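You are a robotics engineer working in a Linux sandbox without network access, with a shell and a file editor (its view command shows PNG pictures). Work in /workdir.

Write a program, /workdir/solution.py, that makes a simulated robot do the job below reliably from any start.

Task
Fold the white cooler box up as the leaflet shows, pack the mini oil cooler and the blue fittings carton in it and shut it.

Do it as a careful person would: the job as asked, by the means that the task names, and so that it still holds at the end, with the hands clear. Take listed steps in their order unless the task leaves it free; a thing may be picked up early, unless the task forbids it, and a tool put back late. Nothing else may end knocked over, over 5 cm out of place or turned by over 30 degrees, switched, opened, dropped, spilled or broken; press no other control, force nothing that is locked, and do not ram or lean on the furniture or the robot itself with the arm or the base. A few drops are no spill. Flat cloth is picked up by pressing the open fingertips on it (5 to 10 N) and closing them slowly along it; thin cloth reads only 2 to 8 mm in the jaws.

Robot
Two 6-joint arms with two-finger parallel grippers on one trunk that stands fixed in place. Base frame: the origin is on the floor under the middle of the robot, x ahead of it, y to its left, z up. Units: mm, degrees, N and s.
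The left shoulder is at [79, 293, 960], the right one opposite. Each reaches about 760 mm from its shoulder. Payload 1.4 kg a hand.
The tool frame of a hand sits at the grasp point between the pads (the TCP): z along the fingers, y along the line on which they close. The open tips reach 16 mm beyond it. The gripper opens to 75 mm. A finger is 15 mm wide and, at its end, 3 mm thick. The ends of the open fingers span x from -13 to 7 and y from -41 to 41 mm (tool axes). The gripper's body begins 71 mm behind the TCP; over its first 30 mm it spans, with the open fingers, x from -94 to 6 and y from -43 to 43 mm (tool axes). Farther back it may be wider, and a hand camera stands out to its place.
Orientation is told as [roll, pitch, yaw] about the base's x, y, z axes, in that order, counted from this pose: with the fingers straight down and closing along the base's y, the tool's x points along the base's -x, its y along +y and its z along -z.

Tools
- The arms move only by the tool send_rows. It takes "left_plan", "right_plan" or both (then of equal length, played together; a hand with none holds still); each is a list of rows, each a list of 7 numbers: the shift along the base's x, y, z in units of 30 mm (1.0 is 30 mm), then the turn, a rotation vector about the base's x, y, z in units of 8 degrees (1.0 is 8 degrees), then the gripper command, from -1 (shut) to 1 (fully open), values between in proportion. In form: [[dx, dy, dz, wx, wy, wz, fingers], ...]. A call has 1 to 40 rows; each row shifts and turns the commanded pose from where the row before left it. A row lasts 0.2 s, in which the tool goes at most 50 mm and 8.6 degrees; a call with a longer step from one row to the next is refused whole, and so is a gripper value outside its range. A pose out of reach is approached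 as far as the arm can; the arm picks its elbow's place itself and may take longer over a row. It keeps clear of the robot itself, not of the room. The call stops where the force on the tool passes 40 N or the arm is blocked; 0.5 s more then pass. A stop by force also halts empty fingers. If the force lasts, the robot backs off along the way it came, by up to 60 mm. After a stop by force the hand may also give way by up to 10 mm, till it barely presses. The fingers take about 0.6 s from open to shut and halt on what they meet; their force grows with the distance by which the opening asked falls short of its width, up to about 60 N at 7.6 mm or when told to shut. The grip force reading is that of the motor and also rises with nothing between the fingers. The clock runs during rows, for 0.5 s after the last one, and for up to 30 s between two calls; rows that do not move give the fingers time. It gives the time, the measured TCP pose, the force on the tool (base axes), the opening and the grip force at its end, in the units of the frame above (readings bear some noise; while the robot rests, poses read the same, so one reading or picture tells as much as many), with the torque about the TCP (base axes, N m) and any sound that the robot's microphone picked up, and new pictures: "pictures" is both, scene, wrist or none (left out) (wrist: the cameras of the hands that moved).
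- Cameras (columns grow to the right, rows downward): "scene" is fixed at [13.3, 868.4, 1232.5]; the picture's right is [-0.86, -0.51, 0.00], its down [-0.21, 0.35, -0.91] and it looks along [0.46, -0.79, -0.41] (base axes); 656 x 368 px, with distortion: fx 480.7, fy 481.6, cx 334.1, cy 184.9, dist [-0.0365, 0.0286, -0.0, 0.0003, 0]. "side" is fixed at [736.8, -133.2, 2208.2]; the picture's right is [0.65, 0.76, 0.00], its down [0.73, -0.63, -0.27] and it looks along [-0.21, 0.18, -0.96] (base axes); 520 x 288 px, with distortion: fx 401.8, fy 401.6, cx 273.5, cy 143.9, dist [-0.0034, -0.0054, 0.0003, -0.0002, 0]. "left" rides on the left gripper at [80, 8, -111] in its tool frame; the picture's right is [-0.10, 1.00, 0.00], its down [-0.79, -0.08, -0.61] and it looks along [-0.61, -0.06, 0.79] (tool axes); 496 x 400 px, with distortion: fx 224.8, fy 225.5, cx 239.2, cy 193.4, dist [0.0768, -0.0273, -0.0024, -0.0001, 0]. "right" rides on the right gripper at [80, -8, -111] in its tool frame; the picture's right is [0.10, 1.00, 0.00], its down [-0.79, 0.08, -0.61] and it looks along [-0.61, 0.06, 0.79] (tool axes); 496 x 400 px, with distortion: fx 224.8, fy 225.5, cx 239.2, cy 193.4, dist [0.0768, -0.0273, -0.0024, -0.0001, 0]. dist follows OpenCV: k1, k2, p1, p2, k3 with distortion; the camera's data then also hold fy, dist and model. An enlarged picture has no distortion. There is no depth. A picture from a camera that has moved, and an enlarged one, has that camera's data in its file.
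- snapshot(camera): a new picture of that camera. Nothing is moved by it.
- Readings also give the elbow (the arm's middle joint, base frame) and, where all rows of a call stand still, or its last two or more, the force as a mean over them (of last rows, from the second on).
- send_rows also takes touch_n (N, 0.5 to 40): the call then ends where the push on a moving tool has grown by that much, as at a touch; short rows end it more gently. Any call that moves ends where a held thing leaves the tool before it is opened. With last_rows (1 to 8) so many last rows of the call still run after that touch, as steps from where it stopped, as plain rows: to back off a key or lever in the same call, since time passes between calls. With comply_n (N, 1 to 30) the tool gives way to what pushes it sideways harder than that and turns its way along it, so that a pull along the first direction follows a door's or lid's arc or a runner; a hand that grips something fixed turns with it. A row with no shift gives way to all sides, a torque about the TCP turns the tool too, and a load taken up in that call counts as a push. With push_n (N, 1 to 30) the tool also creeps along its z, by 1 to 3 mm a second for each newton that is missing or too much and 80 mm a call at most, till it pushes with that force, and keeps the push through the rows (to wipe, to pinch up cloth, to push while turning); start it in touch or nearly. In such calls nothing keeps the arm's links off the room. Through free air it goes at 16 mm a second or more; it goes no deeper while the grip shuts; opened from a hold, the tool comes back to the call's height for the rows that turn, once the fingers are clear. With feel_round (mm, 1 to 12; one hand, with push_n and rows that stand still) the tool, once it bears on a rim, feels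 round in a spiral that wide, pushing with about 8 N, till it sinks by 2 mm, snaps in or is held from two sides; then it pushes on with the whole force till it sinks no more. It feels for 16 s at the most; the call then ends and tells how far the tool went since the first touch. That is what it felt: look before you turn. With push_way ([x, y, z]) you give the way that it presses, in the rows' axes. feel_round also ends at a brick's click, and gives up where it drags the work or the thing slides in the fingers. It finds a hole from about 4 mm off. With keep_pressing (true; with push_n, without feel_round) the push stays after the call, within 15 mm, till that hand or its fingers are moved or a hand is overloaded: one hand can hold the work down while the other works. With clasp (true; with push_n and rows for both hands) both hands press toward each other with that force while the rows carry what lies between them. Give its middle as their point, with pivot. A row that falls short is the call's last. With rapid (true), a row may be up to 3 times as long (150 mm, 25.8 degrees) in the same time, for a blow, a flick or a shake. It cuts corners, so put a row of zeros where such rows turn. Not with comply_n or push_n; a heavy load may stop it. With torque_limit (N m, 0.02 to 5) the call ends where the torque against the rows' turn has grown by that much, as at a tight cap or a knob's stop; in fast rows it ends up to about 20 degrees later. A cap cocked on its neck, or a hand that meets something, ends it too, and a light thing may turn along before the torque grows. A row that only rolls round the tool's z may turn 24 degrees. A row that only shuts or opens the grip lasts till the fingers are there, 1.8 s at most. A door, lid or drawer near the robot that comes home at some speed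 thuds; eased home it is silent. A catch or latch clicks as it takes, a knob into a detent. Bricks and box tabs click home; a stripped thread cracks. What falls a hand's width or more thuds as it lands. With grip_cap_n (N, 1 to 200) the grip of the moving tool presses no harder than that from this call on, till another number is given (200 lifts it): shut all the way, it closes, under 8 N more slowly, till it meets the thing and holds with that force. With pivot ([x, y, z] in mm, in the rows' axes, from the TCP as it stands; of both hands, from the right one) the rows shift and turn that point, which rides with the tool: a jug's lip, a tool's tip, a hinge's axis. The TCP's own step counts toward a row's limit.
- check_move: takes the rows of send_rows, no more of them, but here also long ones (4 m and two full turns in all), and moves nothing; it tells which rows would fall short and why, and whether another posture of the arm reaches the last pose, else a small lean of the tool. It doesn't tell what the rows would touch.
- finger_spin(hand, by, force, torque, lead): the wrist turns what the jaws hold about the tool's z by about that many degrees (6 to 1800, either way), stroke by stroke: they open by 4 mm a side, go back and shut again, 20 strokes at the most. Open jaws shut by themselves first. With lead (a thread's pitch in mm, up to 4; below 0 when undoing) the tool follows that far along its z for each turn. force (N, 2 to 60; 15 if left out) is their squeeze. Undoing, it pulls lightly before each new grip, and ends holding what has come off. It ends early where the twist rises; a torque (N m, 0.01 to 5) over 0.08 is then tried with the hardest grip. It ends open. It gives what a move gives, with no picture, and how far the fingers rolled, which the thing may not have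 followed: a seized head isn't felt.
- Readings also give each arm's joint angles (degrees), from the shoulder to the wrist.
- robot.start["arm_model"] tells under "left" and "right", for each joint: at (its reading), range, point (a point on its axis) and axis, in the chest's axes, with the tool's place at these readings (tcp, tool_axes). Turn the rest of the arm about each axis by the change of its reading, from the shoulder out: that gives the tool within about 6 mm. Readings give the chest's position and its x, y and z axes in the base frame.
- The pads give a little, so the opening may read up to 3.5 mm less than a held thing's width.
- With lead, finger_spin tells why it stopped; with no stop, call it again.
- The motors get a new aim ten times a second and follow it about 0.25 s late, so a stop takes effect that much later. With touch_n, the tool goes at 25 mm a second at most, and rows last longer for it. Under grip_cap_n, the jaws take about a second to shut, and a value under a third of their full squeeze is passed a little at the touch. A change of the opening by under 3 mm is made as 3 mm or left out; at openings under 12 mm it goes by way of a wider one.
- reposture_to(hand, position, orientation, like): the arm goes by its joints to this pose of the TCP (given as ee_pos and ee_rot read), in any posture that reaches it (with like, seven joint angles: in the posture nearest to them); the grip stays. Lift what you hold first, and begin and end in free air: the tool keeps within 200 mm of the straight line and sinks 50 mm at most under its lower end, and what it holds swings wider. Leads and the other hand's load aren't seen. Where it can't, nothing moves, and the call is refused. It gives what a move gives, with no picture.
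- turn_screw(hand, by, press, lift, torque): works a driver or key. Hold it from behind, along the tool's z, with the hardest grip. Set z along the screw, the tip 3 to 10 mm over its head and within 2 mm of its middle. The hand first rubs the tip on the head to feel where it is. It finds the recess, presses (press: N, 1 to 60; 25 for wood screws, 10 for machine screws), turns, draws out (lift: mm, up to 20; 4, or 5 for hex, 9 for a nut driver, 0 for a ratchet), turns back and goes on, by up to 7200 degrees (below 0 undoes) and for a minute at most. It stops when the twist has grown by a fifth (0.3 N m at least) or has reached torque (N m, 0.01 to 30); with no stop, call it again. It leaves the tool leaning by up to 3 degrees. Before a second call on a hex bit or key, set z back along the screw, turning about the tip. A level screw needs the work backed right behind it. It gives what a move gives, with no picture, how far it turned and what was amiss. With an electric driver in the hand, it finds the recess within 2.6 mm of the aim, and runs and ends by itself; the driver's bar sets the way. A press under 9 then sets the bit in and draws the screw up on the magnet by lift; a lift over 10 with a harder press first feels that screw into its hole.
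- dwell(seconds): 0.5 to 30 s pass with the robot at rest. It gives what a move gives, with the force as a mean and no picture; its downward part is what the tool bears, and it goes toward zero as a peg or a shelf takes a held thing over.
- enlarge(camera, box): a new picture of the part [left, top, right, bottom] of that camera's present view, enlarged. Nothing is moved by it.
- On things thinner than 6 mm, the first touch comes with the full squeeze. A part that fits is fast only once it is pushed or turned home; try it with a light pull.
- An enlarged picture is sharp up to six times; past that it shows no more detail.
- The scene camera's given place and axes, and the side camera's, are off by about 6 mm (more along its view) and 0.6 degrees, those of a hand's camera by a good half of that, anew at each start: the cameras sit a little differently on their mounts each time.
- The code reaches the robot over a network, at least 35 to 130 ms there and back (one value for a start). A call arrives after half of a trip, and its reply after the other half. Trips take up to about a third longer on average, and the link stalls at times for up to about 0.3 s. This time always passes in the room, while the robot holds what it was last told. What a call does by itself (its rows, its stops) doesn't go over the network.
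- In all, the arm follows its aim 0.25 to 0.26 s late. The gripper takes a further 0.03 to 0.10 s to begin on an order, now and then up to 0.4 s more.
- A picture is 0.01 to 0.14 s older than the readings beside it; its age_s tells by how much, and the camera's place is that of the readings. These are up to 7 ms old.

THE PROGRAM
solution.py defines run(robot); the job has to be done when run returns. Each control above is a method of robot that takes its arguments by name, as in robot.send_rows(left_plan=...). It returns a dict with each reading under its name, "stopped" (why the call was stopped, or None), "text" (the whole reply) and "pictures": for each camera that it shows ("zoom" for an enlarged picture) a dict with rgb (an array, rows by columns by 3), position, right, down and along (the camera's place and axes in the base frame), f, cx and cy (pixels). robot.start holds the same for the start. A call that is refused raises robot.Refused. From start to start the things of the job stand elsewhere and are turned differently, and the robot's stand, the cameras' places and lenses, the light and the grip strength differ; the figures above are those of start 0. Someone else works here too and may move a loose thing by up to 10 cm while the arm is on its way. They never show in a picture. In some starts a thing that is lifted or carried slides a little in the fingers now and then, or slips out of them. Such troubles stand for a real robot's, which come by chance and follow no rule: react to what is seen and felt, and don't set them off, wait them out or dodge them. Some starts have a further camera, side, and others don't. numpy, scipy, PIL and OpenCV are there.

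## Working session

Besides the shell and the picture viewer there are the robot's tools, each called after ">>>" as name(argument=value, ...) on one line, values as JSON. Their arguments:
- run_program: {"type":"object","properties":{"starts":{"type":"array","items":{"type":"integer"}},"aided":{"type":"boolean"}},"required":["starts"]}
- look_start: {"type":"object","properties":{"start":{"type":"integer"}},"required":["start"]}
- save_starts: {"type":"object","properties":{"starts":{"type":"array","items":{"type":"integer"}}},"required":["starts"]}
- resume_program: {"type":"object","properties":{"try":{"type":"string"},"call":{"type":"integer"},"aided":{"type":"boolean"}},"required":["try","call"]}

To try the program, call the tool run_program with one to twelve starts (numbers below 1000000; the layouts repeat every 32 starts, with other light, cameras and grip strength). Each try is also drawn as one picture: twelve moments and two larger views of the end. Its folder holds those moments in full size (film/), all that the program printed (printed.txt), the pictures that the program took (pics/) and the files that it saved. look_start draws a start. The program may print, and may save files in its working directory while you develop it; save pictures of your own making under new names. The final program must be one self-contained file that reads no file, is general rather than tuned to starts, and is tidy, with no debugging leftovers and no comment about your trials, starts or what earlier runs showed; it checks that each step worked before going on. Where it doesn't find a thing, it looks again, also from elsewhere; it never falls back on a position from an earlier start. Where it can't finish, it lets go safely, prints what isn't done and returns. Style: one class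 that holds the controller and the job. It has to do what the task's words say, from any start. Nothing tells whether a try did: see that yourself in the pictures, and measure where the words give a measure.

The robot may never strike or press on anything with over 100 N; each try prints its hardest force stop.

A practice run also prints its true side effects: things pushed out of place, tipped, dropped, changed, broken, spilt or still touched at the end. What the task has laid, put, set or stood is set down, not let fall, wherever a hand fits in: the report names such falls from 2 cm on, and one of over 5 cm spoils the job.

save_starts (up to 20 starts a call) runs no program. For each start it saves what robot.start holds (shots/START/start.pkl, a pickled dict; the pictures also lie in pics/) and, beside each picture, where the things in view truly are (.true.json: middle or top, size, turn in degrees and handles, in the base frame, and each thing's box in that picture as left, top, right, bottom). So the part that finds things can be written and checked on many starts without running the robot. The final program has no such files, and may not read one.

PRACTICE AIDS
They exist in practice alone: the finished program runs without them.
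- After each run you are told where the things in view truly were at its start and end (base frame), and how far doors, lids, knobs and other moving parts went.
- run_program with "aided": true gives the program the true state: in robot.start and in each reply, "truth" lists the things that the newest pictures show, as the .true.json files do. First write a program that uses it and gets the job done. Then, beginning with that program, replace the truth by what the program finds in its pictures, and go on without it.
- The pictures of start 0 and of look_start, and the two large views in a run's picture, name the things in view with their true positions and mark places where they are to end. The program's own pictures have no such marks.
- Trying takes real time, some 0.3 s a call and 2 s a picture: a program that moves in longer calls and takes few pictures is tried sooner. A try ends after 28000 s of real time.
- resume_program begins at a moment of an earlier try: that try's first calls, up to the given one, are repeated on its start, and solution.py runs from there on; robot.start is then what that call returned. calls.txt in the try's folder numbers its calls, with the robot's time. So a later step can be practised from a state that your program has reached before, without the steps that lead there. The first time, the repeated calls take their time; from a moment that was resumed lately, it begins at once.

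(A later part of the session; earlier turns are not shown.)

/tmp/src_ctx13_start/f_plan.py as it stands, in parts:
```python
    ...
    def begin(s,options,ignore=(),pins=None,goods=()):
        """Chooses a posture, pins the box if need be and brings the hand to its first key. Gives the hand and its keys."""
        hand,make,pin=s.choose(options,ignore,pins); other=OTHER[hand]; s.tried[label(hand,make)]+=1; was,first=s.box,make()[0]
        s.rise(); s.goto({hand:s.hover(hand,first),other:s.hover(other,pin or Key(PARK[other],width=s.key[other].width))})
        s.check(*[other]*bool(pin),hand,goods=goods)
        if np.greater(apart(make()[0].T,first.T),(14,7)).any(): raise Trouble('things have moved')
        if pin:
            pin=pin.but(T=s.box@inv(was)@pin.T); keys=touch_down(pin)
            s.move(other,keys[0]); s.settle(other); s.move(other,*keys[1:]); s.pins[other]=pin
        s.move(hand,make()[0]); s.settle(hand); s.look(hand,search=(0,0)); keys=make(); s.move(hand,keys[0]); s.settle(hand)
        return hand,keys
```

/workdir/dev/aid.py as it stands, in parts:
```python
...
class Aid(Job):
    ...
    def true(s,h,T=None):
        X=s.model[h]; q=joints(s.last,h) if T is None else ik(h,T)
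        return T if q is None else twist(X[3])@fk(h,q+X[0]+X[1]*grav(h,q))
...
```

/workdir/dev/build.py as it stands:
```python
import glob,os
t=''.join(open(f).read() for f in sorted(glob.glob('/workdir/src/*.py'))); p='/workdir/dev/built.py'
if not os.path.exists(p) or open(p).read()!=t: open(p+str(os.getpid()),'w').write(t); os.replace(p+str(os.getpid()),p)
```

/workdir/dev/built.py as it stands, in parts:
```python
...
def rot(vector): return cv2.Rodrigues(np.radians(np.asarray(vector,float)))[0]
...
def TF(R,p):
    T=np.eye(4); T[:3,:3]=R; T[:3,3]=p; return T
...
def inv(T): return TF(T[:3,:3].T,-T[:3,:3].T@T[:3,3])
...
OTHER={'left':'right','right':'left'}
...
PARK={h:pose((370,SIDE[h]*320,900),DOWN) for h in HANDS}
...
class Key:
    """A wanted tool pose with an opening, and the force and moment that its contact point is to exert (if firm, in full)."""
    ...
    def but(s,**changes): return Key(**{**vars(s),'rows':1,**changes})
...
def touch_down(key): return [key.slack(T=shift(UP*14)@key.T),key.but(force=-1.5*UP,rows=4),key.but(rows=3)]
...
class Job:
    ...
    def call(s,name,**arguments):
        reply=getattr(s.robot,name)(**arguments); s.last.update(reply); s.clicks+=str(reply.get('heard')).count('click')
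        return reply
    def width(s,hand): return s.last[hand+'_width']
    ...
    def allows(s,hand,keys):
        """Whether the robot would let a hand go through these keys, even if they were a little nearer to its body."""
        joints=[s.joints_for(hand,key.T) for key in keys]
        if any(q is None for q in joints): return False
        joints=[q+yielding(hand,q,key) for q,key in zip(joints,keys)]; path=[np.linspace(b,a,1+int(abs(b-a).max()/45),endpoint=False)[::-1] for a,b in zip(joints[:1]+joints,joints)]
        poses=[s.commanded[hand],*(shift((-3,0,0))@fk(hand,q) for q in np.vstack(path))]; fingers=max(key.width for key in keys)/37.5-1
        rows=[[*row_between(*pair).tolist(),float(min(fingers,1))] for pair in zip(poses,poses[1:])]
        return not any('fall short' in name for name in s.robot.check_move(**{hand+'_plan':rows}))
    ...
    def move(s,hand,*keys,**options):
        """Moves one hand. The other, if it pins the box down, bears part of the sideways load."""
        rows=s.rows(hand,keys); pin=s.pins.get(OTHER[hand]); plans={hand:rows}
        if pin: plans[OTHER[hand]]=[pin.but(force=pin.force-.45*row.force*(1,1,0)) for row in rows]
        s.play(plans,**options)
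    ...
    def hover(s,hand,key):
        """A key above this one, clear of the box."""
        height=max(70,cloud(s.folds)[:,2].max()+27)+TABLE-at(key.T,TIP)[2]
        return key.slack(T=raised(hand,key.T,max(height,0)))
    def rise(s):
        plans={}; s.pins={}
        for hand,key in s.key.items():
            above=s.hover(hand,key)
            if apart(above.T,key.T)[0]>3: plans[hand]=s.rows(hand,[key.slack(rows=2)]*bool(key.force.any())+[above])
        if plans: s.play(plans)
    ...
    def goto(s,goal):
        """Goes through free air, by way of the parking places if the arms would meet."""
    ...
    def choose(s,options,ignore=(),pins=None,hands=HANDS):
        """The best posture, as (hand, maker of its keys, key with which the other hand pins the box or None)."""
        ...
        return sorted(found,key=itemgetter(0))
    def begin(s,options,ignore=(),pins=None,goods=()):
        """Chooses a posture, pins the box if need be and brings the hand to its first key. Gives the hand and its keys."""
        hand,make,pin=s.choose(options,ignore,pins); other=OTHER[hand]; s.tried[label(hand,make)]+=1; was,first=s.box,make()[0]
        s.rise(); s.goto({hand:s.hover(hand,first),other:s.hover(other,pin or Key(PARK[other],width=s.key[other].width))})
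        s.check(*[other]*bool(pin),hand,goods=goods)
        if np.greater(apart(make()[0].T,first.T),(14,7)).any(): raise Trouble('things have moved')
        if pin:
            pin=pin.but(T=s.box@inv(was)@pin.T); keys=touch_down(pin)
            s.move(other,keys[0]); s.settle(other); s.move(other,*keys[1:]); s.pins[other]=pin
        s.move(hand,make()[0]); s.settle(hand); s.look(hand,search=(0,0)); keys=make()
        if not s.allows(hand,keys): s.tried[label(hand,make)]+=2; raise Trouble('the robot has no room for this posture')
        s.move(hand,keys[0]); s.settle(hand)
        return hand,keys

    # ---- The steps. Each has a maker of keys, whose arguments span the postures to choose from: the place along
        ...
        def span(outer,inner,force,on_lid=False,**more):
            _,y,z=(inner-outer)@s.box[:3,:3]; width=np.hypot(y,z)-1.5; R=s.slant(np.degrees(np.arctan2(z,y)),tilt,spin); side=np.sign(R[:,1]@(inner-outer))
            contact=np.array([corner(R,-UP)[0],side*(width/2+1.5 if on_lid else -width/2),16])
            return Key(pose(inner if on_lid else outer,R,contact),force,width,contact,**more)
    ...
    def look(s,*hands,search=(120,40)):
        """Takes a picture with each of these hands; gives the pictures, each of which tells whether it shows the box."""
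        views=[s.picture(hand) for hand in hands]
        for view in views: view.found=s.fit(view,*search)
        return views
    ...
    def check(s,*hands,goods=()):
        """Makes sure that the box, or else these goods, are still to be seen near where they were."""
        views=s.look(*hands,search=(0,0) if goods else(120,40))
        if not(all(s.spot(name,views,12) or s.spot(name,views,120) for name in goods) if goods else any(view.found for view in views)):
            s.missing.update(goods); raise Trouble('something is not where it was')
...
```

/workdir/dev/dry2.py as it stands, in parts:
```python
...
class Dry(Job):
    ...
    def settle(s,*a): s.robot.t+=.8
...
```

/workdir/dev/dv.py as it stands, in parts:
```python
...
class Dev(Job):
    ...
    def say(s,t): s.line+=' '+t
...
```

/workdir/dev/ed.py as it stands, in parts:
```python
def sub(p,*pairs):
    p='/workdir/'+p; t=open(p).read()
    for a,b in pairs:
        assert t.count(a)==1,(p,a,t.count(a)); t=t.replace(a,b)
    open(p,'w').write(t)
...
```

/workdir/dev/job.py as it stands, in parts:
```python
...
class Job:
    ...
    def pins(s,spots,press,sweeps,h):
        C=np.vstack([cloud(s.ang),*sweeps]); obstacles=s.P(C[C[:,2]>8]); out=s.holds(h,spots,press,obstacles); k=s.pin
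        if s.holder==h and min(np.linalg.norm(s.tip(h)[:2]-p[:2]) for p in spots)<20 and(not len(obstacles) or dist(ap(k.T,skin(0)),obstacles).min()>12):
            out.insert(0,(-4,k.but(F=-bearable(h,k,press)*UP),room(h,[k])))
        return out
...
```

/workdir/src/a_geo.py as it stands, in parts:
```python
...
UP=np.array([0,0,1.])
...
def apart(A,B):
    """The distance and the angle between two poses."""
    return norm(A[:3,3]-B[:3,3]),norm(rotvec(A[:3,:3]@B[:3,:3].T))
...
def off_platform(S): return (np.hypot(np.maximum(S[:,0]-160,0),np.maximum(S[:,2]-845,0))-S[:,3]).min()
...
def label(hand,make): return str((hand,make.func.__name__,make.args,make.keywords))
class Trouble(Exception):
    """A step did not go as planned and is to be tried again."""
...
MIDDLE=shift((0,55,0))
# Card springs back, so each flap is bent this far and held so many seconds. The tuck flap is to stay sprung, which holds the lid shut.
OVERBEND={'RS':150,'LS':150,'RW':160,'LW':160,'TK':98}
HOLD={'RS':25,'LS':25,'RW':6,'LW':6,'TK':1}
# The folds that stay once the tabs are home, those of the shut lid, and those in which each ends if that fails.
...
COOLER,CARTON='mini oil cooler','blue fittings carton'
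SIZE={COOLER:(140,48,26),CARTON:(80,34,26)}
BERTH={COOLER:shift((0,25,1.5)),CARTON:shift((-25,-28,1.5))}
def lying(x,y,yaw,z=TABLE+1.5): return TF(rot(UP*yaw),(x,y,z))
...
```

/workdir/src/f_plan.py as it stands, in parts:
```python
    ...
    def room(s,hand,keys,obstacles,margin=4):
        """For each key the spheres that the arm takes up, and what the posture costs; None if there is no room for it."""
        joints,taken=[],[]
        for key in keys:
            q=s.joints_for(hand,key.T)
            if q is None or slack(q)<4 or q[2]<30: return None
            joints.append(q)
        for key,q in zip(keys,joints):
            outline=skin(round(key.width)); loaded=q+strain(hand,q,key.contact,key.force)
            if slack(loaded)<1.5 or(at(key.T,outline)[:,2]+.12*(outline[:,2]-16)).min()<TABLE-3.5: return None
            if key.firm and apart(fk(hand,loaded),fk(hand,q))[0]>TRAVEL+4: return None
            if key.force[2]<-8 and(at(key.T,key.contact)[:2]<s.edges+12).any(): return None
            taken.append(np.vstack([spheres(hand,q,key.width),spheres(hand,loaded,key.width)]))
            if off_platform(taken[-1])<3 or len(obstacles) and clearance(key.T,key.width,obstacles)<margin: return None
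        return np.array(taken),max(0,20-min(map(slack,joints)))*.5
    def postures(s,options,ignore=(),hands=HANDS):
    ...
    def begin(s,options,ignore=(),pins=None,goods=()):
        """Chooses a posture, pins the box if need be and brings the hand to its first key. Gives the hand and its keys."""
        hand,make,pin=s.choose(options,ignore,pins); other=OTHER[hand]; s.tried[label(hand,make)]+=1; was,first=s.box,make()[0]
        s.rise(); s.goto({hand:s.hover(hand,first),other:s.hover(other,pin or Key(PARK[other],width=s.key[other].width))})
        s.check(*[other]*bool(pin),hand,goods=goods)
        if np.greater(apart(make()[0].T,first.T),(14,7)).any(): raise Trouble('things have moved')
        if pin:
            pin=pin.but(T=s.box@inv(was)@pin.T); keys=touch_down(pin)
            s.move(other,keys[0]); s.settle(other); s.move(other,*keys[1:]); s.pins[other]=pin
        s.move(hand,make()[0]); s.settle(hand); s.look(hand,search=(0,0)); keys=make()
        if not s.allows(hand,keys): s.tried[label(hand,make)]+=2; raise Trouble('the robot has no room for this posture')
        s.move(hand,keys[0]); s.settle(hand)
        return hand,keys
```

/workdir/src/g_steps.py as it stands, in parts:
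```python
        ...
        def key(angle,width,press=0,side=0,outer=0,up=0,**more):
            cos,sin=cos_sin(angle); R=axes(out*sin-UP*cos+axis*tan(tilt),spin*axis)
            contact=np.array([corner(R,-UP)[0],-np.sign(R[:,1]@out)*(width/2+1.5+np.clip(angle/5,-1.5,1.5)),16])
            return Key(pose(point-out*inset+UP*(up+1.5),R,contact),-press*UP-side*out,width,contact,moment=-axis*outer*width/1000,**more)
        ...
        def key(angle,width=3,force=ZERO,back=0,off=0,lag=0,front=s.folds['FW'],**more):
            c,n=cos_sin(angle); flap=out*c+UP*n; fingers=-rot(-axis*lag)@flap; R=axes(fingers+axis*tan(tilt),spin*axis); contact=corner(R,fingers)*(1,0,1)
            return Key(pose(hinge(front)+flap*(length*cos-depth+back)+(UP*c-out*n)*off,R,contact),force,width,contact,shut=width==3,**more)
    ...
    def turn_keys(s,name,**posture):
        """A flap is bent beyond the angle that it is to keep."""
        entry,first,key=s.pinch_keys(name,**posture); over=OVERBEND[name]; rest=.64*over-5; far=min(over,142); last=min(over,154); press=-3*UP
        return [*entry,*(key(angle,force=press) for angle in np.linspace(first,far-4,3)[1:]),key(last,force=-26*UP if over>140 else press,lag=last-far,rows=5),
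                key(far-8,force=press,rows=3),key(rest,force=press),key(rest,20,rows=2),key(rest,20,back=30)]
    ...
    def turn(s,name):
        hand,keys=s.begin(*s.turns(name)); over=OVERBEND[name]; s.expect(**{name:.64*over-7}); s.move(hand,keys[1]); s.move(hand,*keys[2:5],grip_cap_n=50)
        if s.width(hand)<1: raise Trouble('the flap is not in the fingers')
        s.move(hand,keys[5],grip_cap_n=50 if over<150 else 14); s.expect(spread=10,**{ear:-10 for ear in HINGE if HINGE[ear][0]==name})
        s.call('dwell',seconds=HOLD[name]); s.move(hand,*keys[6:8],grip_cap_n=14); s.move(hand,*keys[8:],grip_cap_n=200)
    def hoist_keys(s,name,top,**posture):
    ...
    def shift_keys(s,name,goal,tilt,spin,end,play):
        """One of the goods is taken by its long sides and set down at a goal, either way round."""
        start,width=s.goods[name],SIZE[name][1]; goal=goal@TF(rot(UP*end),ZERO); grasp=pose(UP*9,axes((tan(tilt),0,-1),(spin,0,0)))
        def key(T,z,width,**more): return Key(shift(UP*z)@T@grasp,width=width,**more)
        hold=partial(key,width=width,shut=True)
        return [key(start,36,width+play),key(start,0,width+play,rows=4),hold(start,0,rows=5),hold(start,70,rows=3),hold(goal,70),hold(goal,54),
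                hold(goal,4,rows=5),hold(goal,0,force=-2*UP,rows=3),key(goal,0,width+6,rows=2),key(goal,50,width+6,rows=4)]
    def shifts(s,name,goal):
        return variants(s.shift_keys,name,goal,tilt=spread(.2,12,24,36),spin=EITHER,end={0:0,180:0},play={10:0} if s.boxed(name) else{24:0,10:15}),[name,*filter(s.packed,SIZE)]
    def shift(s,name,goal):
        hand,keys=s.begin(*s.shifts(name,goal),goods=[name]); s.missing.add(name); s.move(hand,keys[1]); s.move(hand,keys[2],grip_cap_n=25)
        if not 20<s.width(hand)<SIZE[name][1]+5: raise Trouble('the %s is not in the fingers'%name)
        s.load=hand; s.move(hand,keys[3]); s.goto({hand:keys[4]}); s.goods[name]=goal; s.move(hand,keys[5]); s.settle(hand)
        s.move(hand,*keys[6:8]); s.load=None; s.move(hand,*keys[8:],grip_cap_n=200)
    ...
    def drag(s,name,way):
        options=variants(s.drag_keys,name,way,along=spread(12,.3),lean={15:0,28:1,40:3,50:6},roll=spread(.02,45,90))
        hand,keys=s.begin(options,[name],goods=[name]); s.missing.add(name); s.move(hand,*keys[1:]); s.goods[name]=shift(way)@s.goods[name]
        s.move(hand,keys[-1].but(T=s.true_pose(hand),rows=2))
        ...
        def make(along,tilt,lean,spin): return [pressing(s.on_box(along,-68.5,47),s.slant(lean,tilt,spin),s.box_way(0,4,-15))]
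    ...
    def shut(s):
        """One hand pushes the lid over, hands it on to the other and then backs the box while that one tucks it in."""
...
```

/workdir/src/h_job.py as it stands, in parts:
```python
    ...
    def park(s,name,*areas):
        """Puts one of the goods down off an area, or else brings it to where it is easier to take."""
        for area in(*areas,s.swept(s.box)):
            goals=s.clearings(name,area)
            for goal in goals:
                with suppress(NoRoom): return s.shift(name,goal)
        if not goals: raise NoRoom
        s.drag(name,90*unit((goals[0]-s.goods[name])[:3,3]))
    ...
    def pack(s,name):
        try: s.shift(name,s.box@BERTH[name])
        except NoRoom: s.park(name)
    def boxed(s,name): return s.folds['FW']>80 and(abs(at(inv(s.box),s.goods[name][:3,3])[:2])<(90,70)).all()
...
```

View /tmp/vw.png

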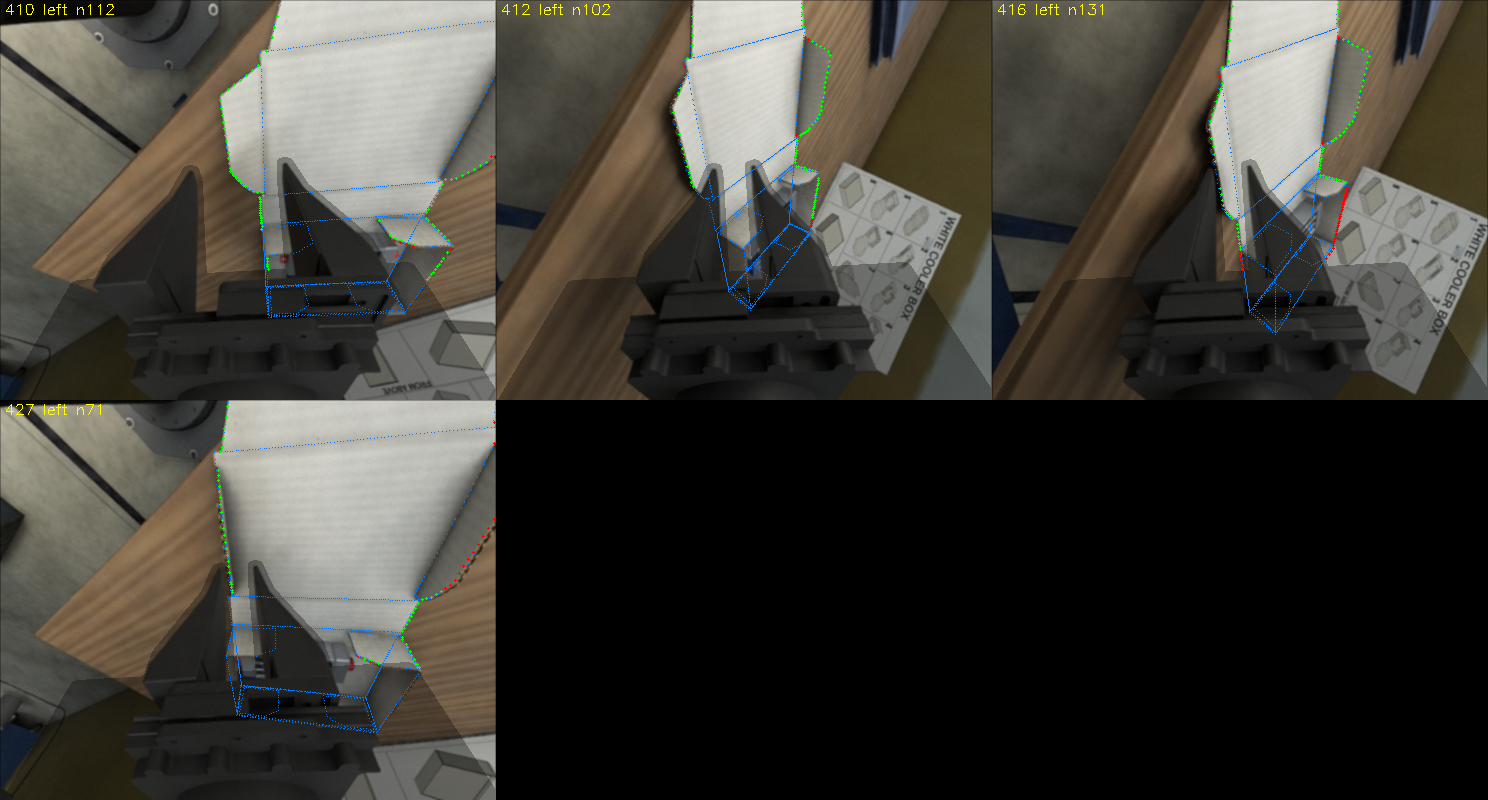

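```bash
cd /workdir; python3 - <<'E'
import sys; sys.path.insert(0,'dev')
from ed import *
sub('src/a_geo.py',("BERTH={COOLER:shift((0,25,1.5)),CARTON:shift((-25,-28,1.5))}","BERTH={COOLER:shift((0,27,1.5)),CARTON:shift((-20,-26,1.5))}"),
("""# Card springs back, so each flap is bent this far and held so many seconds. The tuck flap is to stay sprung, which holds the lid shut.
OVERBEND={'RS':150,'LS':150,'RW':160,'LW':160,'TK':98}
HOLD={'RS':25,'LS':25,'RW':6,'LW':6,'TK':1}""","""# Card springs back, so each flap is bent this far, pressed this hard and held so many seconds. The tuck flap is to stay sprung, which holds the lid shut.
OVERBEND={'RS':150,'LS':150,'RW':160,'LW':160,'TK':98}
PRESS={'RS':26,'LS':26,'RW':19,'LW':19,'TK':3}
HOLD={'RS':25,'LS':25,'RW':8,'LW':8,'TK':1}"""))
sub('src/g_steps.py',("key(last,force=-26*UP if over>140 else press,lag=last-far,rows=5)","key(last,force=-PRESS[name]*UP,lag=last-far,rows=5)"),
("s.call('dwell',seconds=HOLD[name]); s.move(hand,*keys[6:8],grip_cap_n=14); s.move(hand,*keys[8:],grip_cap_n=200)",
 """s.call('dwell',seconds=HOLD[name]); s.move(hand,keys[6],grip_cap_n=14)
        if s.width(hand)>4.4: raise Trouble('the fingers have caught on more than the flap')
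        s.move(hand,keys[7]); s.move(hand,*keys[8:],grip_cap_n=200)"""),
("return [key(start,36,width+play),","return [key(start,36 if play>10 else 23,width+play),"),
("play={10:0} if s.boxed(name)","play={10:0,7:5} if s.boxed(name)"),
("""        hand,keys=s.begin(options,[name],goods=[name]); s.missing.add(name)""","""        pins=s.wall_pins if s.folds['BW']>5 else partial(s.pins_on,[(0,185),(50,185),(-50,185),(0,94)],18,[])
        hand,keys=s.begin(options,[name],pins if s.boxed(name) else None,[name]); s.missing.add(name)"""))
sub('src/h_job.py',("""        try: s.shift(name,s.box@BERTH[name])
        except NoRoom: s.park(name)""","""        berth=s.box@BERTH[name]
        try: s.shift(name,berth)
        except NoRoom:
            if s.boxed(name): s.drag(name,(berth-s.goods[name])[:3,3]*(1,1,0))
            else: s.park(name)"""))
sub('src/f_plan.py',("return np.array(taken),max(0,20-min(map(slack,joints)))*.5","return np.array(taken),max(0,20-min(map(slack,joints)))*.5+max(0,22-off_platform(np.vstack(taken)))*.5"),
("""        if np.greater(apart(make()[0].T,first.T),(14,7)).any(): raise Trouble('things have moved')
""","""        if np.greater(apart(make()[0].T,first.T),(14,7)).any(): raise Trouble('things have moved')
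        if not s.allows(hand,make()): s.tried[label(hand,make)]+=2; raise Trouble('the robot has no room for this posture')
"""),
("""keys=make()
        if not s.allows(hand,keys): s.tried[label(hand,make)]+=2; raise Trouble('the robot has no room for this posture')
        s.move(hand,keys[0]); s.settle(hand)""","""keys=make(); s.move(hand,keys[0]); s.settle(hand)"""))
E
python3 dev/build.py; OMP_NUM_THREADS=1 python3 dev/dry2.py 0 14 | cut -c1-700; dev/tr.sh 081_start10 17 24
```

```text
0: >(380, 215, -105)+via >(375, 215, -80) slide nipLS:L0 turnLS:L0 >(380, 215, -105) carry:L0 nipRS:L0 turnRS:L2 >(352, 35, 9) shiftmi:R2 shiftbl:R7 carry:R2 earRF:R0 earLF:R4 earLB:R0 earRB:L0 nipWT:R2 hoistWT:R4 roll:R1 seat:L0 shiftmi:R2 NOROOM-shift['blue fittings carton'] shiftbl:R7 shiftbl:R0 >(528, 70, 54) carry:L1 nipRW:L0 turnRW:L6 nipLW:L0 turnLW:L3 nipTK:L6 turnTK:L6 >(410, 50, 10) carry:R0 liftTK:L2 push:L0 tuck:R1 stop:L0 | 313 calls 128 pics sim 752 cpu 81
14: >(380, 215, -105) >(375, 90, -102) shiftmi:R0 slide nipLS:L0 turnLS:L2 >(380, 215, -105) carry:L0 nipRS:L0 turnRS:L2 >(352, 35, 9) shiftmi:R4 carry:R2 earRF:R0 earLF:R4 earLB:R0 earRB:L0 nipWT:R2 hoistWT:R4 roll:R1 seat:L0 shiftmi:R4 shiftbl:R0 >(528, 70, 54) carry:L1 nipRW:L0 turnRW:L7 nipLW:L0 turnLW:L3 nipTK:L6 turnTK:L6 >(410, 50, 10) carry:R0 liftTK:L2 push:L0 tuck:R1 stop:L0 | 297 calls 121 pics sim 725 cpu 75
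17 t25 l want -105,195,67 at -106,194,68 F-1,-0,-0 w0.0 r want 115,-0,68 at 116,1,69 F-0,2,-1 w0.0 |  B433,-16,-72 t0
20 t28 l want -28,277,2 at -33,275,0 F2,2,-12 w0.0 r want 156,48,1 at 156,43,2 F0,2,-12 w0.0 |  B433,-16,-72 t0
21 STOPTEXT time: 32.8 | left_ee_pos: [483.5, 176.3, 756.4] | left_ee_rot: [-16.7, -17.4, 30.4] | left_wrist_force: [1.3, -0.9, -0.1] | left_moment: [-0.01, -0.01, -0.01]
21 t33 l want -105,195,2 at -98,202,5 F-1,-1,0 w0.0 r want 115,0,1 at 115,-3,4 F0,-1,0 w0.0 |  B360,-7,-65 t0
22 t35 l want -104,200,37 at -112,188,32 F0,-0,-0 w12.2 |  B360,-5,-64 t0
23 t37 r want 117,-4,37 at 114,-12,34 F-0,1,-0 w11.7 |  B358,-8,-65 t0
24 t38 l want -104,200,68 at -113,189,63 F-1,-1,1 w12.2 r want 117,-4,68 at 114,-13,66 F-0,0,0 w11.7 |  B358,-8,-65 t0
```

```bash
cd /workdir; python3 - <<'E'
import sys; sys.path.insert(0,'dev')
from ed import *
span('src/f_plan.py',"    def begin(s,options","        return hand,keys",'''    def begin(s,options,ignore=(),pins=None,goods=()):
        """Chooses a posture, pins the box if need be and brings the hand to its first key. Gives the hand and its keys."""
        def vetted(keys):
            if s.allows(hand,keys): return keys
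            s.tried[label(hand,make)]+=2; raise Trouble('the robot has no room for this posture')
        hand,make,pin=s.choose(options,ignore,pins); other=OTHER[hand]; s.tried[label(hand,make)]+=1; was,first=s.box,make()[0]
        s.rise(); s.goto({hand:s.hover(hand,first),other:s.hover(other,pin or Key(PARK[other],width=s.key[other].width))})
        s.check(*[other]*bool(pin),hand,goods=goods); keys=vetted(make())
        if np.greater(apart(keys[0].T,first.T),(14,7)).any(): raise Trouble('things have moved')
        if pin:
            pin=pin.but(T=s.box@inv(was)@pin.T); above,*down=touch_down(pin)
            s.move(other,above); s.settle(other); s.move(other,*down); s.pins[other]=pin
        s.move(hand,keys[0]); s.settle(hand); s.look(hand,search=(0,0)); keys=vetted(make()); s.move(hand,keys[0]); s.settle(hand)
''')
E
python3 dev/build.py; tail -16 src/f_plan.py | cut -c1-120; cat > dev/e9.py <<'E'
from dv import *
import built
class X(Dev):
    def __init__(s,robot,resume=None): super().__init__(robot,resume); s.mode=int(abs(s.tb[0]))%2 if not hasattr(s,'mode') else s.mode; s.did=set()
    def roll_keys(s,along,tilt,spin):
        keys=super().roll_keys(along,tilt,spin)
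        if 'seat' not in s.did: keys[-5:-3]=[keys[-3]]*2
        return keys
    def seat(s): s.did.add('seat'); super().seat()
    def pack(s,name):
        if name==CARTON and s.mode and 'drag' not in s.did:
            if not s.boxed(name): s.say('MISPLACE'); return s.shift(name,s.box@shift((-47,-26,1.5)))
            s.did.add('drag'); return s.drag(name,(s.box@BERTH[name]-s.goods[name])[:3,3]*(1,1,0))
        if name==COOLER and not s.mode and 'mis' not in s.did:
            s.say('MISPLACE'); s.shift(name,s.box@TF(rot(UP*4),(14,24,1.5))); s.did.add('mis'); return
        super().pack(name)
E
printf "import sys; sys.path.insert(0,'/workdir/dev')\nfrom e9 import *\ndef run(robot): go(robot,cls=X,stop=1500,rescue=False)\n" > solution.py; python3 - <<'E'
import json,glob
for n in range(20):
    for f in glob.glob(f'/workdir/shots/{n}/pics/*.true.json'):
        T={t['name']:t for t in json.load(open(f))['things']}
        if 'white cooler box' in T: print(n,T['white cooler box']['centre'][:2],round(T['white cooler box']['yaw']),end=' | '); break
E
```

```text
            if room: found.append((i*1.5+lean*.1+abs(swing)*.05+abs(roll)*.02+(press-force)*1.2,key,room[0]))
        return sorted(found,key=itemgetter(0))
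    def begin(s,options,ignore=(),pins=None,goods=()):
        """Chooses a posture, pins the box if need be and brings the hand to its first key. Gives the hand and its keys.
        def vetted(keys):
            if s.allows(hand,keys): return keys
            s.tried[label(hand,make)]+=2; raise Trouble('the robot has no room for this posture')
        hand,make,pin=s.choose(options,ignore,pins); other=OTHER[hand]; s.tried[label(hand,make)]+=1; was,first=s.box,ma
        s.rise(); s.goto({hand:s.hover(hand,first),other:s.hover(other,pin or Key(PARK[other],width=s.key[other].width))
        s.check(*[other]*bool(pin),hand,goods=goods); keys=vetted(make())
        if np.greater(apart(keys[0].T,first.T),(14,7)).any(): raise Trouble('things have moved')
        if pin:
            pin=pin.but(T=s.box@inv(was)@pin.T); above,*down=touch_down(pin)
            s.move(other,above); s.settle(other); s.move(other,*down); s.pins[other]=pin
        s.move(hand,keys[0]); s.settle(hand); s.look(hand,search=(0,0)); keys=vetted(make()); s.move(hand,keys[0]); s.se
        return hand,keys
0 [494.0, 169.0] -20 | 1 [459.0, 56.0] 17 | 2 [399.0, 226.0] -40 | 3 [465.0, 88.0] -75 | 4 [341.0, 77.0] -64 | 5 [435.0, 35.0] 21 | 6 [446.0, 154.0] -60 | 7 [361.0, 72.0] -53 | 8 [404.0, 26.0] -110 | 9 [516.0, 170.0] 23 | 10 [433.0, -16.0] -72 | 11 [401.0, 101.0] -122 | 12 [423.0, 30.0] 4 | 13 [382.0, 23.0] -27 | 14 [422.0, 74.0] -113 | 15 [382.0, 125.0] -98 | 16 [476.0, 266.0] -44 | 17 [469.0, 152.0] -56 | 18 [453.0, 164.0] -51 | 19 [488.0, 207.0] -83 | 
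```

```bash
cd /workdir; sed -i 's/s.mode=int(abs(s.tb\[0\]))%2 if not hasattr(s,.mode.) else s.mode/s.mode=int(s.tb[2]>0 or s.tb[2]<-100)/' dev/e9.py; grep -n mode dev/e9.py | head -1; cd dev; python3 -c "import e9"
```

```text
4:    def __init__(s,robot,resume=None): super().__init__(robot,resume); s.mode=int(s.tb[2]>0 or s.tb[2]<-100); s.did=set()
```

>>> run_program(starts=[0,1,14,16], aided=true)

```text
start 0: the program ran to its end; ended at 994 s after 584 calls; force stops 0; side effects: none; picture: runs/082_start0/film.png
truly, at the start (base frame, mm): white cooler box middle [494.0, 169.0, 741.0], turned -20.0 degrees; mini oil cooler middle [511.0, -96.0, 753.0], turned -24.0 degrees; white cooler box inside top [494.0, 171.0, 743.0], turned -20.0 degrees; blue fittings carton middle [360.0, -95.0, 753.0], turned -100.0 degrees; white cooler box left side middle [387.0, 209.0, 741.0], turned to 0.0 degrees (shut 90.0, open 0.0); white cooler box left front ear middle [353.0, 118.0, 741.0], turned to -0.0 degrees (shut 90.0, open 0.0); white cooler box left back ear middle [419.0, 296.0, 741.0], turned to 0.0 degrees (shut 90.0, open 0.0); white cooler box front wall middle [461.0, 81.0, 741.0], turned to -0.0 degrees (shut 90.0, open 0.0); white cooler box wall top middle [452.0, 56.0, 741.0], turned to -0.0 degrees (shut 90.0, open 0.0); white cooler box inner wall middle [443.0, 33.0, 741.0], turned to 0.0 degrees (shut 90.0, open 0.0); white cooler box back wall middle [526.0, 258.0, 741.0], turned to -0.0 degrees (shut 90.0, open 0.0); white cooler box left lid wing middle [461.0, 380.0, 741.0], turned to 0.0 degrees (shut 90.0, open 0.0); white cooler box right side middle [601.0, 130.0, 741.0], turned to 0.0 degrees (shut 90.0, open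 0.0); white cooler box right front ear middle [567.0, 39.0, 741.0], turned to -0.0 degrees (shut 90.0, open 0.0); white cooler box lid middle [557.0, 341.0, 741.0], turned to 0.0 degrees (shut 90.0, open 0.0); white cooler box right back ear middle [633.0, 218.0, 741.0], turned to 0.0 degrees (shut 90.0, open 0.0)
truly, at the end (base frame, mm): white cooler box middle [335.0, 166.0, 742.0], turned 13.0 degrees; mini oil cooler middle [589.0, -146.0, 753.0], turned 2.0 degrees; white cooler box inside top [335.0, 167.0, 743.0], turned 13.0 degrees; blue fittings carton middle [567.0, -49.0, 753.0], turned -178.0 degrees; white cooler box inner wall middle [356.0, 76.0, 803.0], turned to 9.7 degrees (shut 90.0, open 0.0); white cooler box left back ear middle [254.0, 218.0, 766.0], turned to 87.2 degrees (shut 90.0, open 0.0); white cooler box left side middle [244.0, 145.0, 764.0], turned to 85.9 degrees (shut 90.0, open 0.0); white cooler box wall top middle [358.0, 68.0, 779.0], turned to 53.5 degrees (shut 90.0, open 0.0); white cooler box left front ear middle [288.0, 84.0, 766.0], turned to 87.6 degrees (shut 90.0, open 0.0); white cooler box right back ear middle [386.0, 249.0, 766.0], turned to 86.0 degrees (shut 90.0, open 0.0); white cooler box right side middle [427.0, 187.0, 764.0], turned to 84.4 degrees (shut 90.0, open 0.0); white cooler box front wall middle [355.0, 81.0, 759.0], turned to 48.8 degrees (shut 90.0, open 0.0); white cooler box back wall middle [314.0, 258.0, 742.0], turned to -0.0 degrees (shut 90.0, open 0.0); white cooler box right front ear middle [466.0, 105.0, 762.0], turned to -44.1 degrees (shut 90.0, open 0.0); white cooler box lid middle [294.0, 344.0, 742.0], turned to -0.0 degrees (shut 90.0, open 0.0); white cooler box left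 lid wing middle [192.0, 324.0, 742.0], turned to 0.2 degrees (shut 90.0, open 0.0)
truly, parts that move: white cooler box left side turns from 90 (shut) to 0 (open) degrees: 0 at the start, 0 to 143.4 on the way, 85.9 at the end; white cooler box left front ear turns from 90 (shut) to 0 (open) degrees: -0 at the start, -15.4 to 151.8 on the way, 87.6 at the end; white cooler box left back ear turns from 90 (shut) to 0 (open) degrees: 0 at the start, -16.4 to 152 on the way, 87.2 at the end; white cooler box front wall turns from 90 (shut) to 0 (open) degrees: -0 at the start, -0.3 to 90 on the way, 48.8 at the end; white cooler box wall top turns from 90 (shut) to 0 (open) degrees: -0 at the start, -0.1 to 92.4 on the way, 53.5 at the end; white cooler box inner wall turns from 90 (shut) to 0 (open) degrees: 0 at the start, 0 to 23.1 on the way, 9.7 at the end; white cooler box back wall turns from 90 (shut) to 0 (open) degrees: -0 at the start, -1.9 to 0.3 on the way, -0 at the end; white cooler box left lid wing turns from 90 (shut) to 0 (open) degrees: 0 at the start, -0.1 to 0.2 on the way, 0.2 at the end
 UNFINISHED Unfinished('lock the front wall') t994 real 1714

start 1: the program ran to its end; ended at 918 s after 594 calls; force stops 0; side effects: none; picture: runs/082_start1/film.png
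truly, at the start (base frame, mm): white cooler box middle [459.0, 56.0, 741.0], turned 17.0 degrees; mini oil cooler middle [700.0, -159.0, 753.0], turned -178.0 degrees; white cooler box inside top [459.0, 58.0, 743.0], turned 17.0 degrees; blue fittings carton middle [406.0, -182.0, 753.0], turned -140.0 degrees; white cooler box left back ear middle [323.0, 113.0, 741.0], turned to 0.0 degrees (shut 90.0, open 0.0); white cooler box left lid wing middle [307.0, 205.0, 741.0], turned to 0.0 degrees (shut 90.0, open 0.0); white cooler box left side middle [350.0, 24.0, 741.0], turned to 0.0 degrees (shut 90.0, open 0.0); white cooler box back wall middle [432.0, 147.0, 741.0], turned to -0.0 degrees (shut 90.0, open 0.0); white cooler box left front ear middle [378.0, -69.0, 741.0], turned to -0.0 degrees (shut 90.0, open 0.0); white cooler box lid middle [407.0, 232.0, 741.0], turned to 0.0 degrees (shut 90.0, open 0.0); white cooler box lid flap middle [383.0, 313.0, 741.0], turned to 0.0 degrees (shut 90.0, open 0.0); white cooler box inner wall middle [501.0, -83.0, 741.0], turned to 0.0 degrees (shut 90.0, open 0.0); white cooler box wall top middle [494.0, -59.0, 741.0], turned to -0.0 degrees (shut 90.0, open 0.0); white cooler box front wall middle [486.0, -34.0, 741.0], turned to -0.0 degrees (shut 90.0, open 0.0); white cooler box right back ear middle [542.0, 178.0, 741.0], turned to 0.0 degrees (shut 90.0, open 0.0); white cooler box right lid wing middle [506.0, 264.0, 741.0], turned to 0.0 degrees (shut 90.0, open 0.0)
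truly, at the end (base frame, mm): white cooler box middle [401.0, 18.0, 741.0], turned 11.0 degrees; mini oil cooler middle [392.0, 44.0, 756.0], turned -167.0 degrees; white cooler box inside top [400.0, 20.0, 743.0], turned 11.0 degrees; blue fittings carton middle [394.0, -6.0, 756.0], turned -170.0 degrees; white cooler box left back ear middle [323.0, 73.0, 764.0], turned to 89.4 degrees (shut 90.0, open 0.0); white cooler box back wall middle [387.0, 90.0, 764.0], turned to 87.4 degrees (shut 90.0, open 0.0); white cooler box left front ear middle [352.0, -61.0, 764.0], turned to 89.6 degrees (shut 90.0, open 0.0); white cooler box wall top middle [414.0, -49.0, 786.0], turned to 91.1 degrees (shut 90.0, open 0.0); white cooler box lid middle [399.0, 25.0, 783.0], turned to 95.4 degrees (shut 90.0, open 0.0); white cooler box front wall middle [414.0, -52.0, 764.0], turned to 89.4 degrees (shut 90.0, open 0.0); white cooler box inner wall middle [413.0, -45.0, 764.0], turned to 88.0 degrees (shut 90.0, open 0.0); white cooler box left lid wing middle [315.0, 7.0, 766.0], turned to 92.6 degrees (shut 90.0, open 0.0); white cooler box right back ear middle [453.0, 98.0, 764.0], turned to 89.4 degrees (shut 90.0, open 0.0); white cooler box lid flap middle [412.0, -41.0, 762.0], turned to 84.1 degrees (shut 90.0, open 0.0); white cooler box left side middle [311.0, 1.0, 764.0], turned to 89.7 degrees (shut 90.0, open 0.0); white cooler box right front ear middle [476.0, -37.0, 764.0], turned to 89.6 degrees (shut 90.0, open 0.0)
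truly, parts that move: white cooler box left back ear turns from 90 (shut) to 0 (open) degrees: 0 at the start, -13.3 to 151.2 on the way, 89.4 at the end; white cooler box left lid wing turns from 90 (shut) to 0 (open) degrees: 0 at the start, 0 to 159.5 on the way, 92.6 at the end; white cooler box left side turns from 90 (shut) to 0 (open) degrees: 0 at the start, 0 to 142.3 on the way, 89.7 at the end; white cooler box back wall turns from 90 (shut) to 0 (open) degrees: -0 at the start, -0.8 to 90.6 on the way, 87.4 at the end; white cooler box left front ear turns from 90 (shut) to 0 (open) degrees: -0 at the start, -13 to 151.4 on the way, 89.6 at the end; white cooler box lid turns from 90 (shut) to 0 (open) degrees: 0 at the start, -0.3 to 95.5 on the way, 95.4 at the end; white cooler box lid flap turns from 90 (shut) to 0 (open) degrees: 0 at the start, 0 to 102.9 on the way, 84.1 at the end; white cooler box inner wall turns from 90 (shut) to 0 (open) degrees: 0 at the start, 0 to 107.7 on the way, 88 at the end
 DONE t908 real 1496

start 14: the program ran to its end; ended at 1026 s after 691 calls; force stops 1, the hardest at 40 N; side effects: none; picture: runs/082_start14/film.png
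truly, at the start (base frame, mm): white cooler box middle [422.0, 74.0, 741.0], turned -113.0 degrees; mini oil cooler middle [533.0, -186.0, 753.0], turned -86.0 degrees; white cooler box inside top [423.0, 73.0, 743.0], turned -113.0 degrees; blue fittings carton middle [416.0, -210.0, 753.0], turned -94.0 degrees; folded blue t-shirt middle [432.0, 566.0, 769.0], turned -89.0 degrees; folded blue t-shirt middle [440.0, 557.0, 749.0], turned -91.0 degrees; white cooler box left front ear middle [377.0, 217.0, 741.0], turned to -0.0 degrees (shut 90.0, open 0.0); white cooler box inner wall middle [288.0, 131.0, 741.0], turned to 0.0 degrees (shut 90.0, open 0.0); white cooler box wall top middle [311.0, 121.0, 741.0], turned to -0.0 degrees (shut 90.0, open 0.0); white cooler box left side middle [466.0, 179.0, 741.0], turned to 0.0 degrees (shut 90.0, open 0.0); white cooler box front wall middle [335.0, 111.0, 741.0], turned to -0.0 degrees (shut 90.0, open 0.0)
truly, at the end (base frame, mm): white cooler box middle [404.0, 53.0, 741.0], turned 11.0 degrees; mini oil cooler middle [399.0, 81.0, 756.0], turned 10.0 degrees; white cooler box inside top [404.0, 54.0, 743.0], turned 11.0 degrees; blue fittings carton middle [399.0, 34.0, 756.0], turned -170.0 degrees; white cooler box left back ear middle [327.0, 108.0, 764.0], turned to 89.4 degrees (shut 90.0, open 0.0); white cooler box back wall middle [391.0, 124.0, 764.0], turned to 87.4 degrees (shut 90.0, open 0.0); white cooler box lid middle [403.0, 60.0, 783.0], turned to 95.4 degrees (shut 90.0, open 0.0); white cooler box left lid wing middle [319.0, 42.0, 766.0], turned to 94.4 degrees (shut 90.0, open 0.0); white cooler box left side middle [314.0, 36.0, 764.0], turned to 89.8 degrees (shut 90.0,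 open 0.0); white cooler box right back ear middle [457.0, 132.0, 764.0], turned to 89.4 degrees (shut 90.0, open 0.0); white cooler box left front ear middle [355.0, -26.0, 764.0], turned to 89.6 degrees (shut 90.0, open 0.0); white cooler box wall top middle [417.0, -15.0, 786.0], turned to 93.8 degrees (shut 90.0, open 0.0); white cooler box front wall middle [417.0, -18.0, 764.0], turned to 89.4 degrees (shut 90.0, open 0.0); white cooler box right lid wing middle [487.0, 74.0, 766.0], turned to 95.0 degrees (shut 90.0, open 0.0); white cooler box inner wall middle [416.0, -11.0, 764.0], turned to 85.3 degrees (shut 90.0, open 0.0); white cooler box lid flap middle [415.0, -6.0, 762.0], turned to 84.1 degrees (shut 90.0, open 0.0)
truly, parts that move: white cooler box left front ear turns from 90 (shut) to 0 (open) degrees: -0 at the start, -27.8 to 151.7 on the way, 89.6 at the end; white cooler box inner wall turns from 90 (shut) to 0 (open) degrees: 0 at the start, 0 to 103.4 on the way, 85.3 at the end; white cooler box wall top turns from 90 (shut) to 0 (open) degrees: -0 at the start, -0 to 98 on the way, 93.8 at the end; white cooler box left side turns from 90 (shut) to 0 (open) degrees: 0 at the start, 0 to 147.8 on the way, 89.8 at the end; white cooler box front wall turns from 90 (shut) to 0 (open) degrees: -0 at the start, -0.6 to 90.6 on the way, 89.4 at the end; white cooler box right side turns from 90 (shut) to 0 (open) degrees: 0 at the start, 0 to 148.7 on the way, 89.8 at the end; white cooler box right front ear turns from 90 (shut) to 0 (open) degrees: -0 at the start, -29.8 to 151.2 on the way, 89.6 at the end; white cooler box right back ear turns from 90 (shut) to 0 (open) degrees: 0 at the start, -30.5 to 146.9 on the way, 89.4 at the end
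 DONE t1018 real 1696

start 16: the program ran to its end; ended at 608 s after 391 calls; force stops 0; side effects: none; picture: runs/082_start16/film.png
truly, at the start (base frame, mm): white cooler box middle [476.0, 266.0, 741.0], turned -44.0 degrees; mini oil cooler middle [638.0, 54.0, 753.0], turned 161.0 degrees; white cooler box inside top [477.0, 267.0, 743.0], turned -44.0 degrees; blue fittings carton middle [484.0, -6.0, 753.0], turned 121.0 degrees; white cooler box left front ear middle [327.0, 276.0, 741.0], turned to -0.0 degrees (shut 90.0, open 0.0); white cooler box wall top middle [392.0, 179.0, 741.0], turned to -0.0 degrees (shut 90.0, open 0.0); white cooler box inner wall middle [375.0, 161.0, 741.0], turned to 0.0 degrees (shut 90.0, open 0.0); white cooler box front wall middle [410.0, 198.0, 741.0], turned to -0.0 degrees (shut 90.0, open 0.0); white cooler box left side middle [394.0, 345.0, 741.0], turned to 0.0 degrees (shut 90.0, open 0.0); white cooler box left back ear middle [459.0, 412.0, 741.0], turned to 0.0 degrees (shut 90.0, open 0.0); white cooler box right front ear middle [491.0, 117.0, 741.0], turned to -0.0 degrees (shut 90.0, open 0.0); white cooler box back wall middle [542.0, 333.0, 741.0], turned to -0.0 degrees (shut 90.0, open 0.0); white cooler box right side middle [558.0, 186.0, 741.0], turned to 0.0 degrees (shut 90.0, open 0.0); white cooler box left lid wing middle [531.0, 472.0, 741.0], turned to 0.0 degrees (shut 90.0, open 0.0); white cooler box right back ear middle [623.0, 254.0, 741.0], turned to 0.0 degrees (shut 90.0, open 0.0); white cooler box lid middle [604.0, 397.0, 741.0], turned to 0.0 degrees (shut 90.0, open 0.0)
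truly, at the end (base frame, mm): white cooler box middle [381.0, 213.0, 741.0], turned -105.0 degrees; mini oil cooler middle [605.0, -68.0, 753.0], turned -149.0 degrees; white cooler box inside top [382.0, 213.0, 743.0], turned -105.0 degrees; blue fittings carton middle [396.0, -55.0, 753.0], turned -149.0 degrees; white cooler box right front ear middle [267.0, 130.0, 765.0], turned to -42.7 degrees (shut 90.0, open 0.0); white cooler box right side middle [358.0, 126.0, 764.0], turned to 93.9 degrees (shut 90.0, open 0.0); white cooler box front wall middle [289.0, 237.0, 742.0], turned to 0.1 degrees (shut 90.0, open 0.0); white cooler box wall top middle [264.0, 243.0, 742.0], turned to -0.0 degrees (shut 90.0, open 0.0); white cooler box right back ear middle [438.0, 87.0, 765.0], turned to -43.1 degrees (shut 90.0, open 0.0); white cooler box inner wall middle [240.0, 250.0, 742.0], turned to -0.0 degrees (shut 90.0, open 0.0); white cooler box left side middle [404.0, 304.0, 764.0], turned to 84.8 degrees (shut 90.0, open 0.0); white cooler box left front ear middle [312.0, 332.0, 764.0], turned to -8.6 degrees (shut 90.0, open 0.0); white cooler box back wall middle [472.0, 189.0, 742.0], turned to 0.0 degrees (shut 90.0, open 0.0); white cooler box left back ear middle [496.0, 284.0, 763.0], turned to -8.9 degrees (shut 90.0, open 0.0); white cooler box lid middle [558.0, 167.0, 742.0], turned to -0.0 degrees (shut 90.0, open 0.0); white cooler box right lid wing middle [535.0, 66.0, 742.0], turned to 0.4 degrees (shut 90.0, open 0.0)
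truly, parts that move: white cooler box left front ear turns from 90 (shut) to 0 (open) degrees: -0 at the start, -20.6 to 0.1 on the way, -8.6 at the end; white cooler box wall top turns from 90 (shut) to 0 (open) degrees: -0 at the start, -0 to -0 on the way, -0 at the end; white cooler box inner wall turns from 90 (shut) to 0 (open) degrees: 0 at the start, 0 to 0 on the way, -0 at the end; white cooler box front wall turns from 90 (shut) to 0 (open) degrees: -0 at the start, -0 to 0.4 on the way, 0.1 at the end; white cooler box left side turns from 90 (shut) to 0 (open) degrees: 0 at the start, -0.1 to 145.2 on the way, 84.8 at the end; white cooler box left back ear turns from 90 (shut) to 0 (open) degrees: 0 at the start, -21 to 0.3 on the way, -8.9 at the end; white cooler box right front ear turns from 90 (shut) to 0 (open) degrees: -0 at the start, -76 to 0.3 on the way, -42.7 at the end; white cooler box back wall turns from 90 (shut) to 0 (open) degrees: -0 at the start, -0.7 to 0.8 on the way, 0 at the end
UNFINISHED Unfinished('move the blue fittings carton aside') t607 real 928
```

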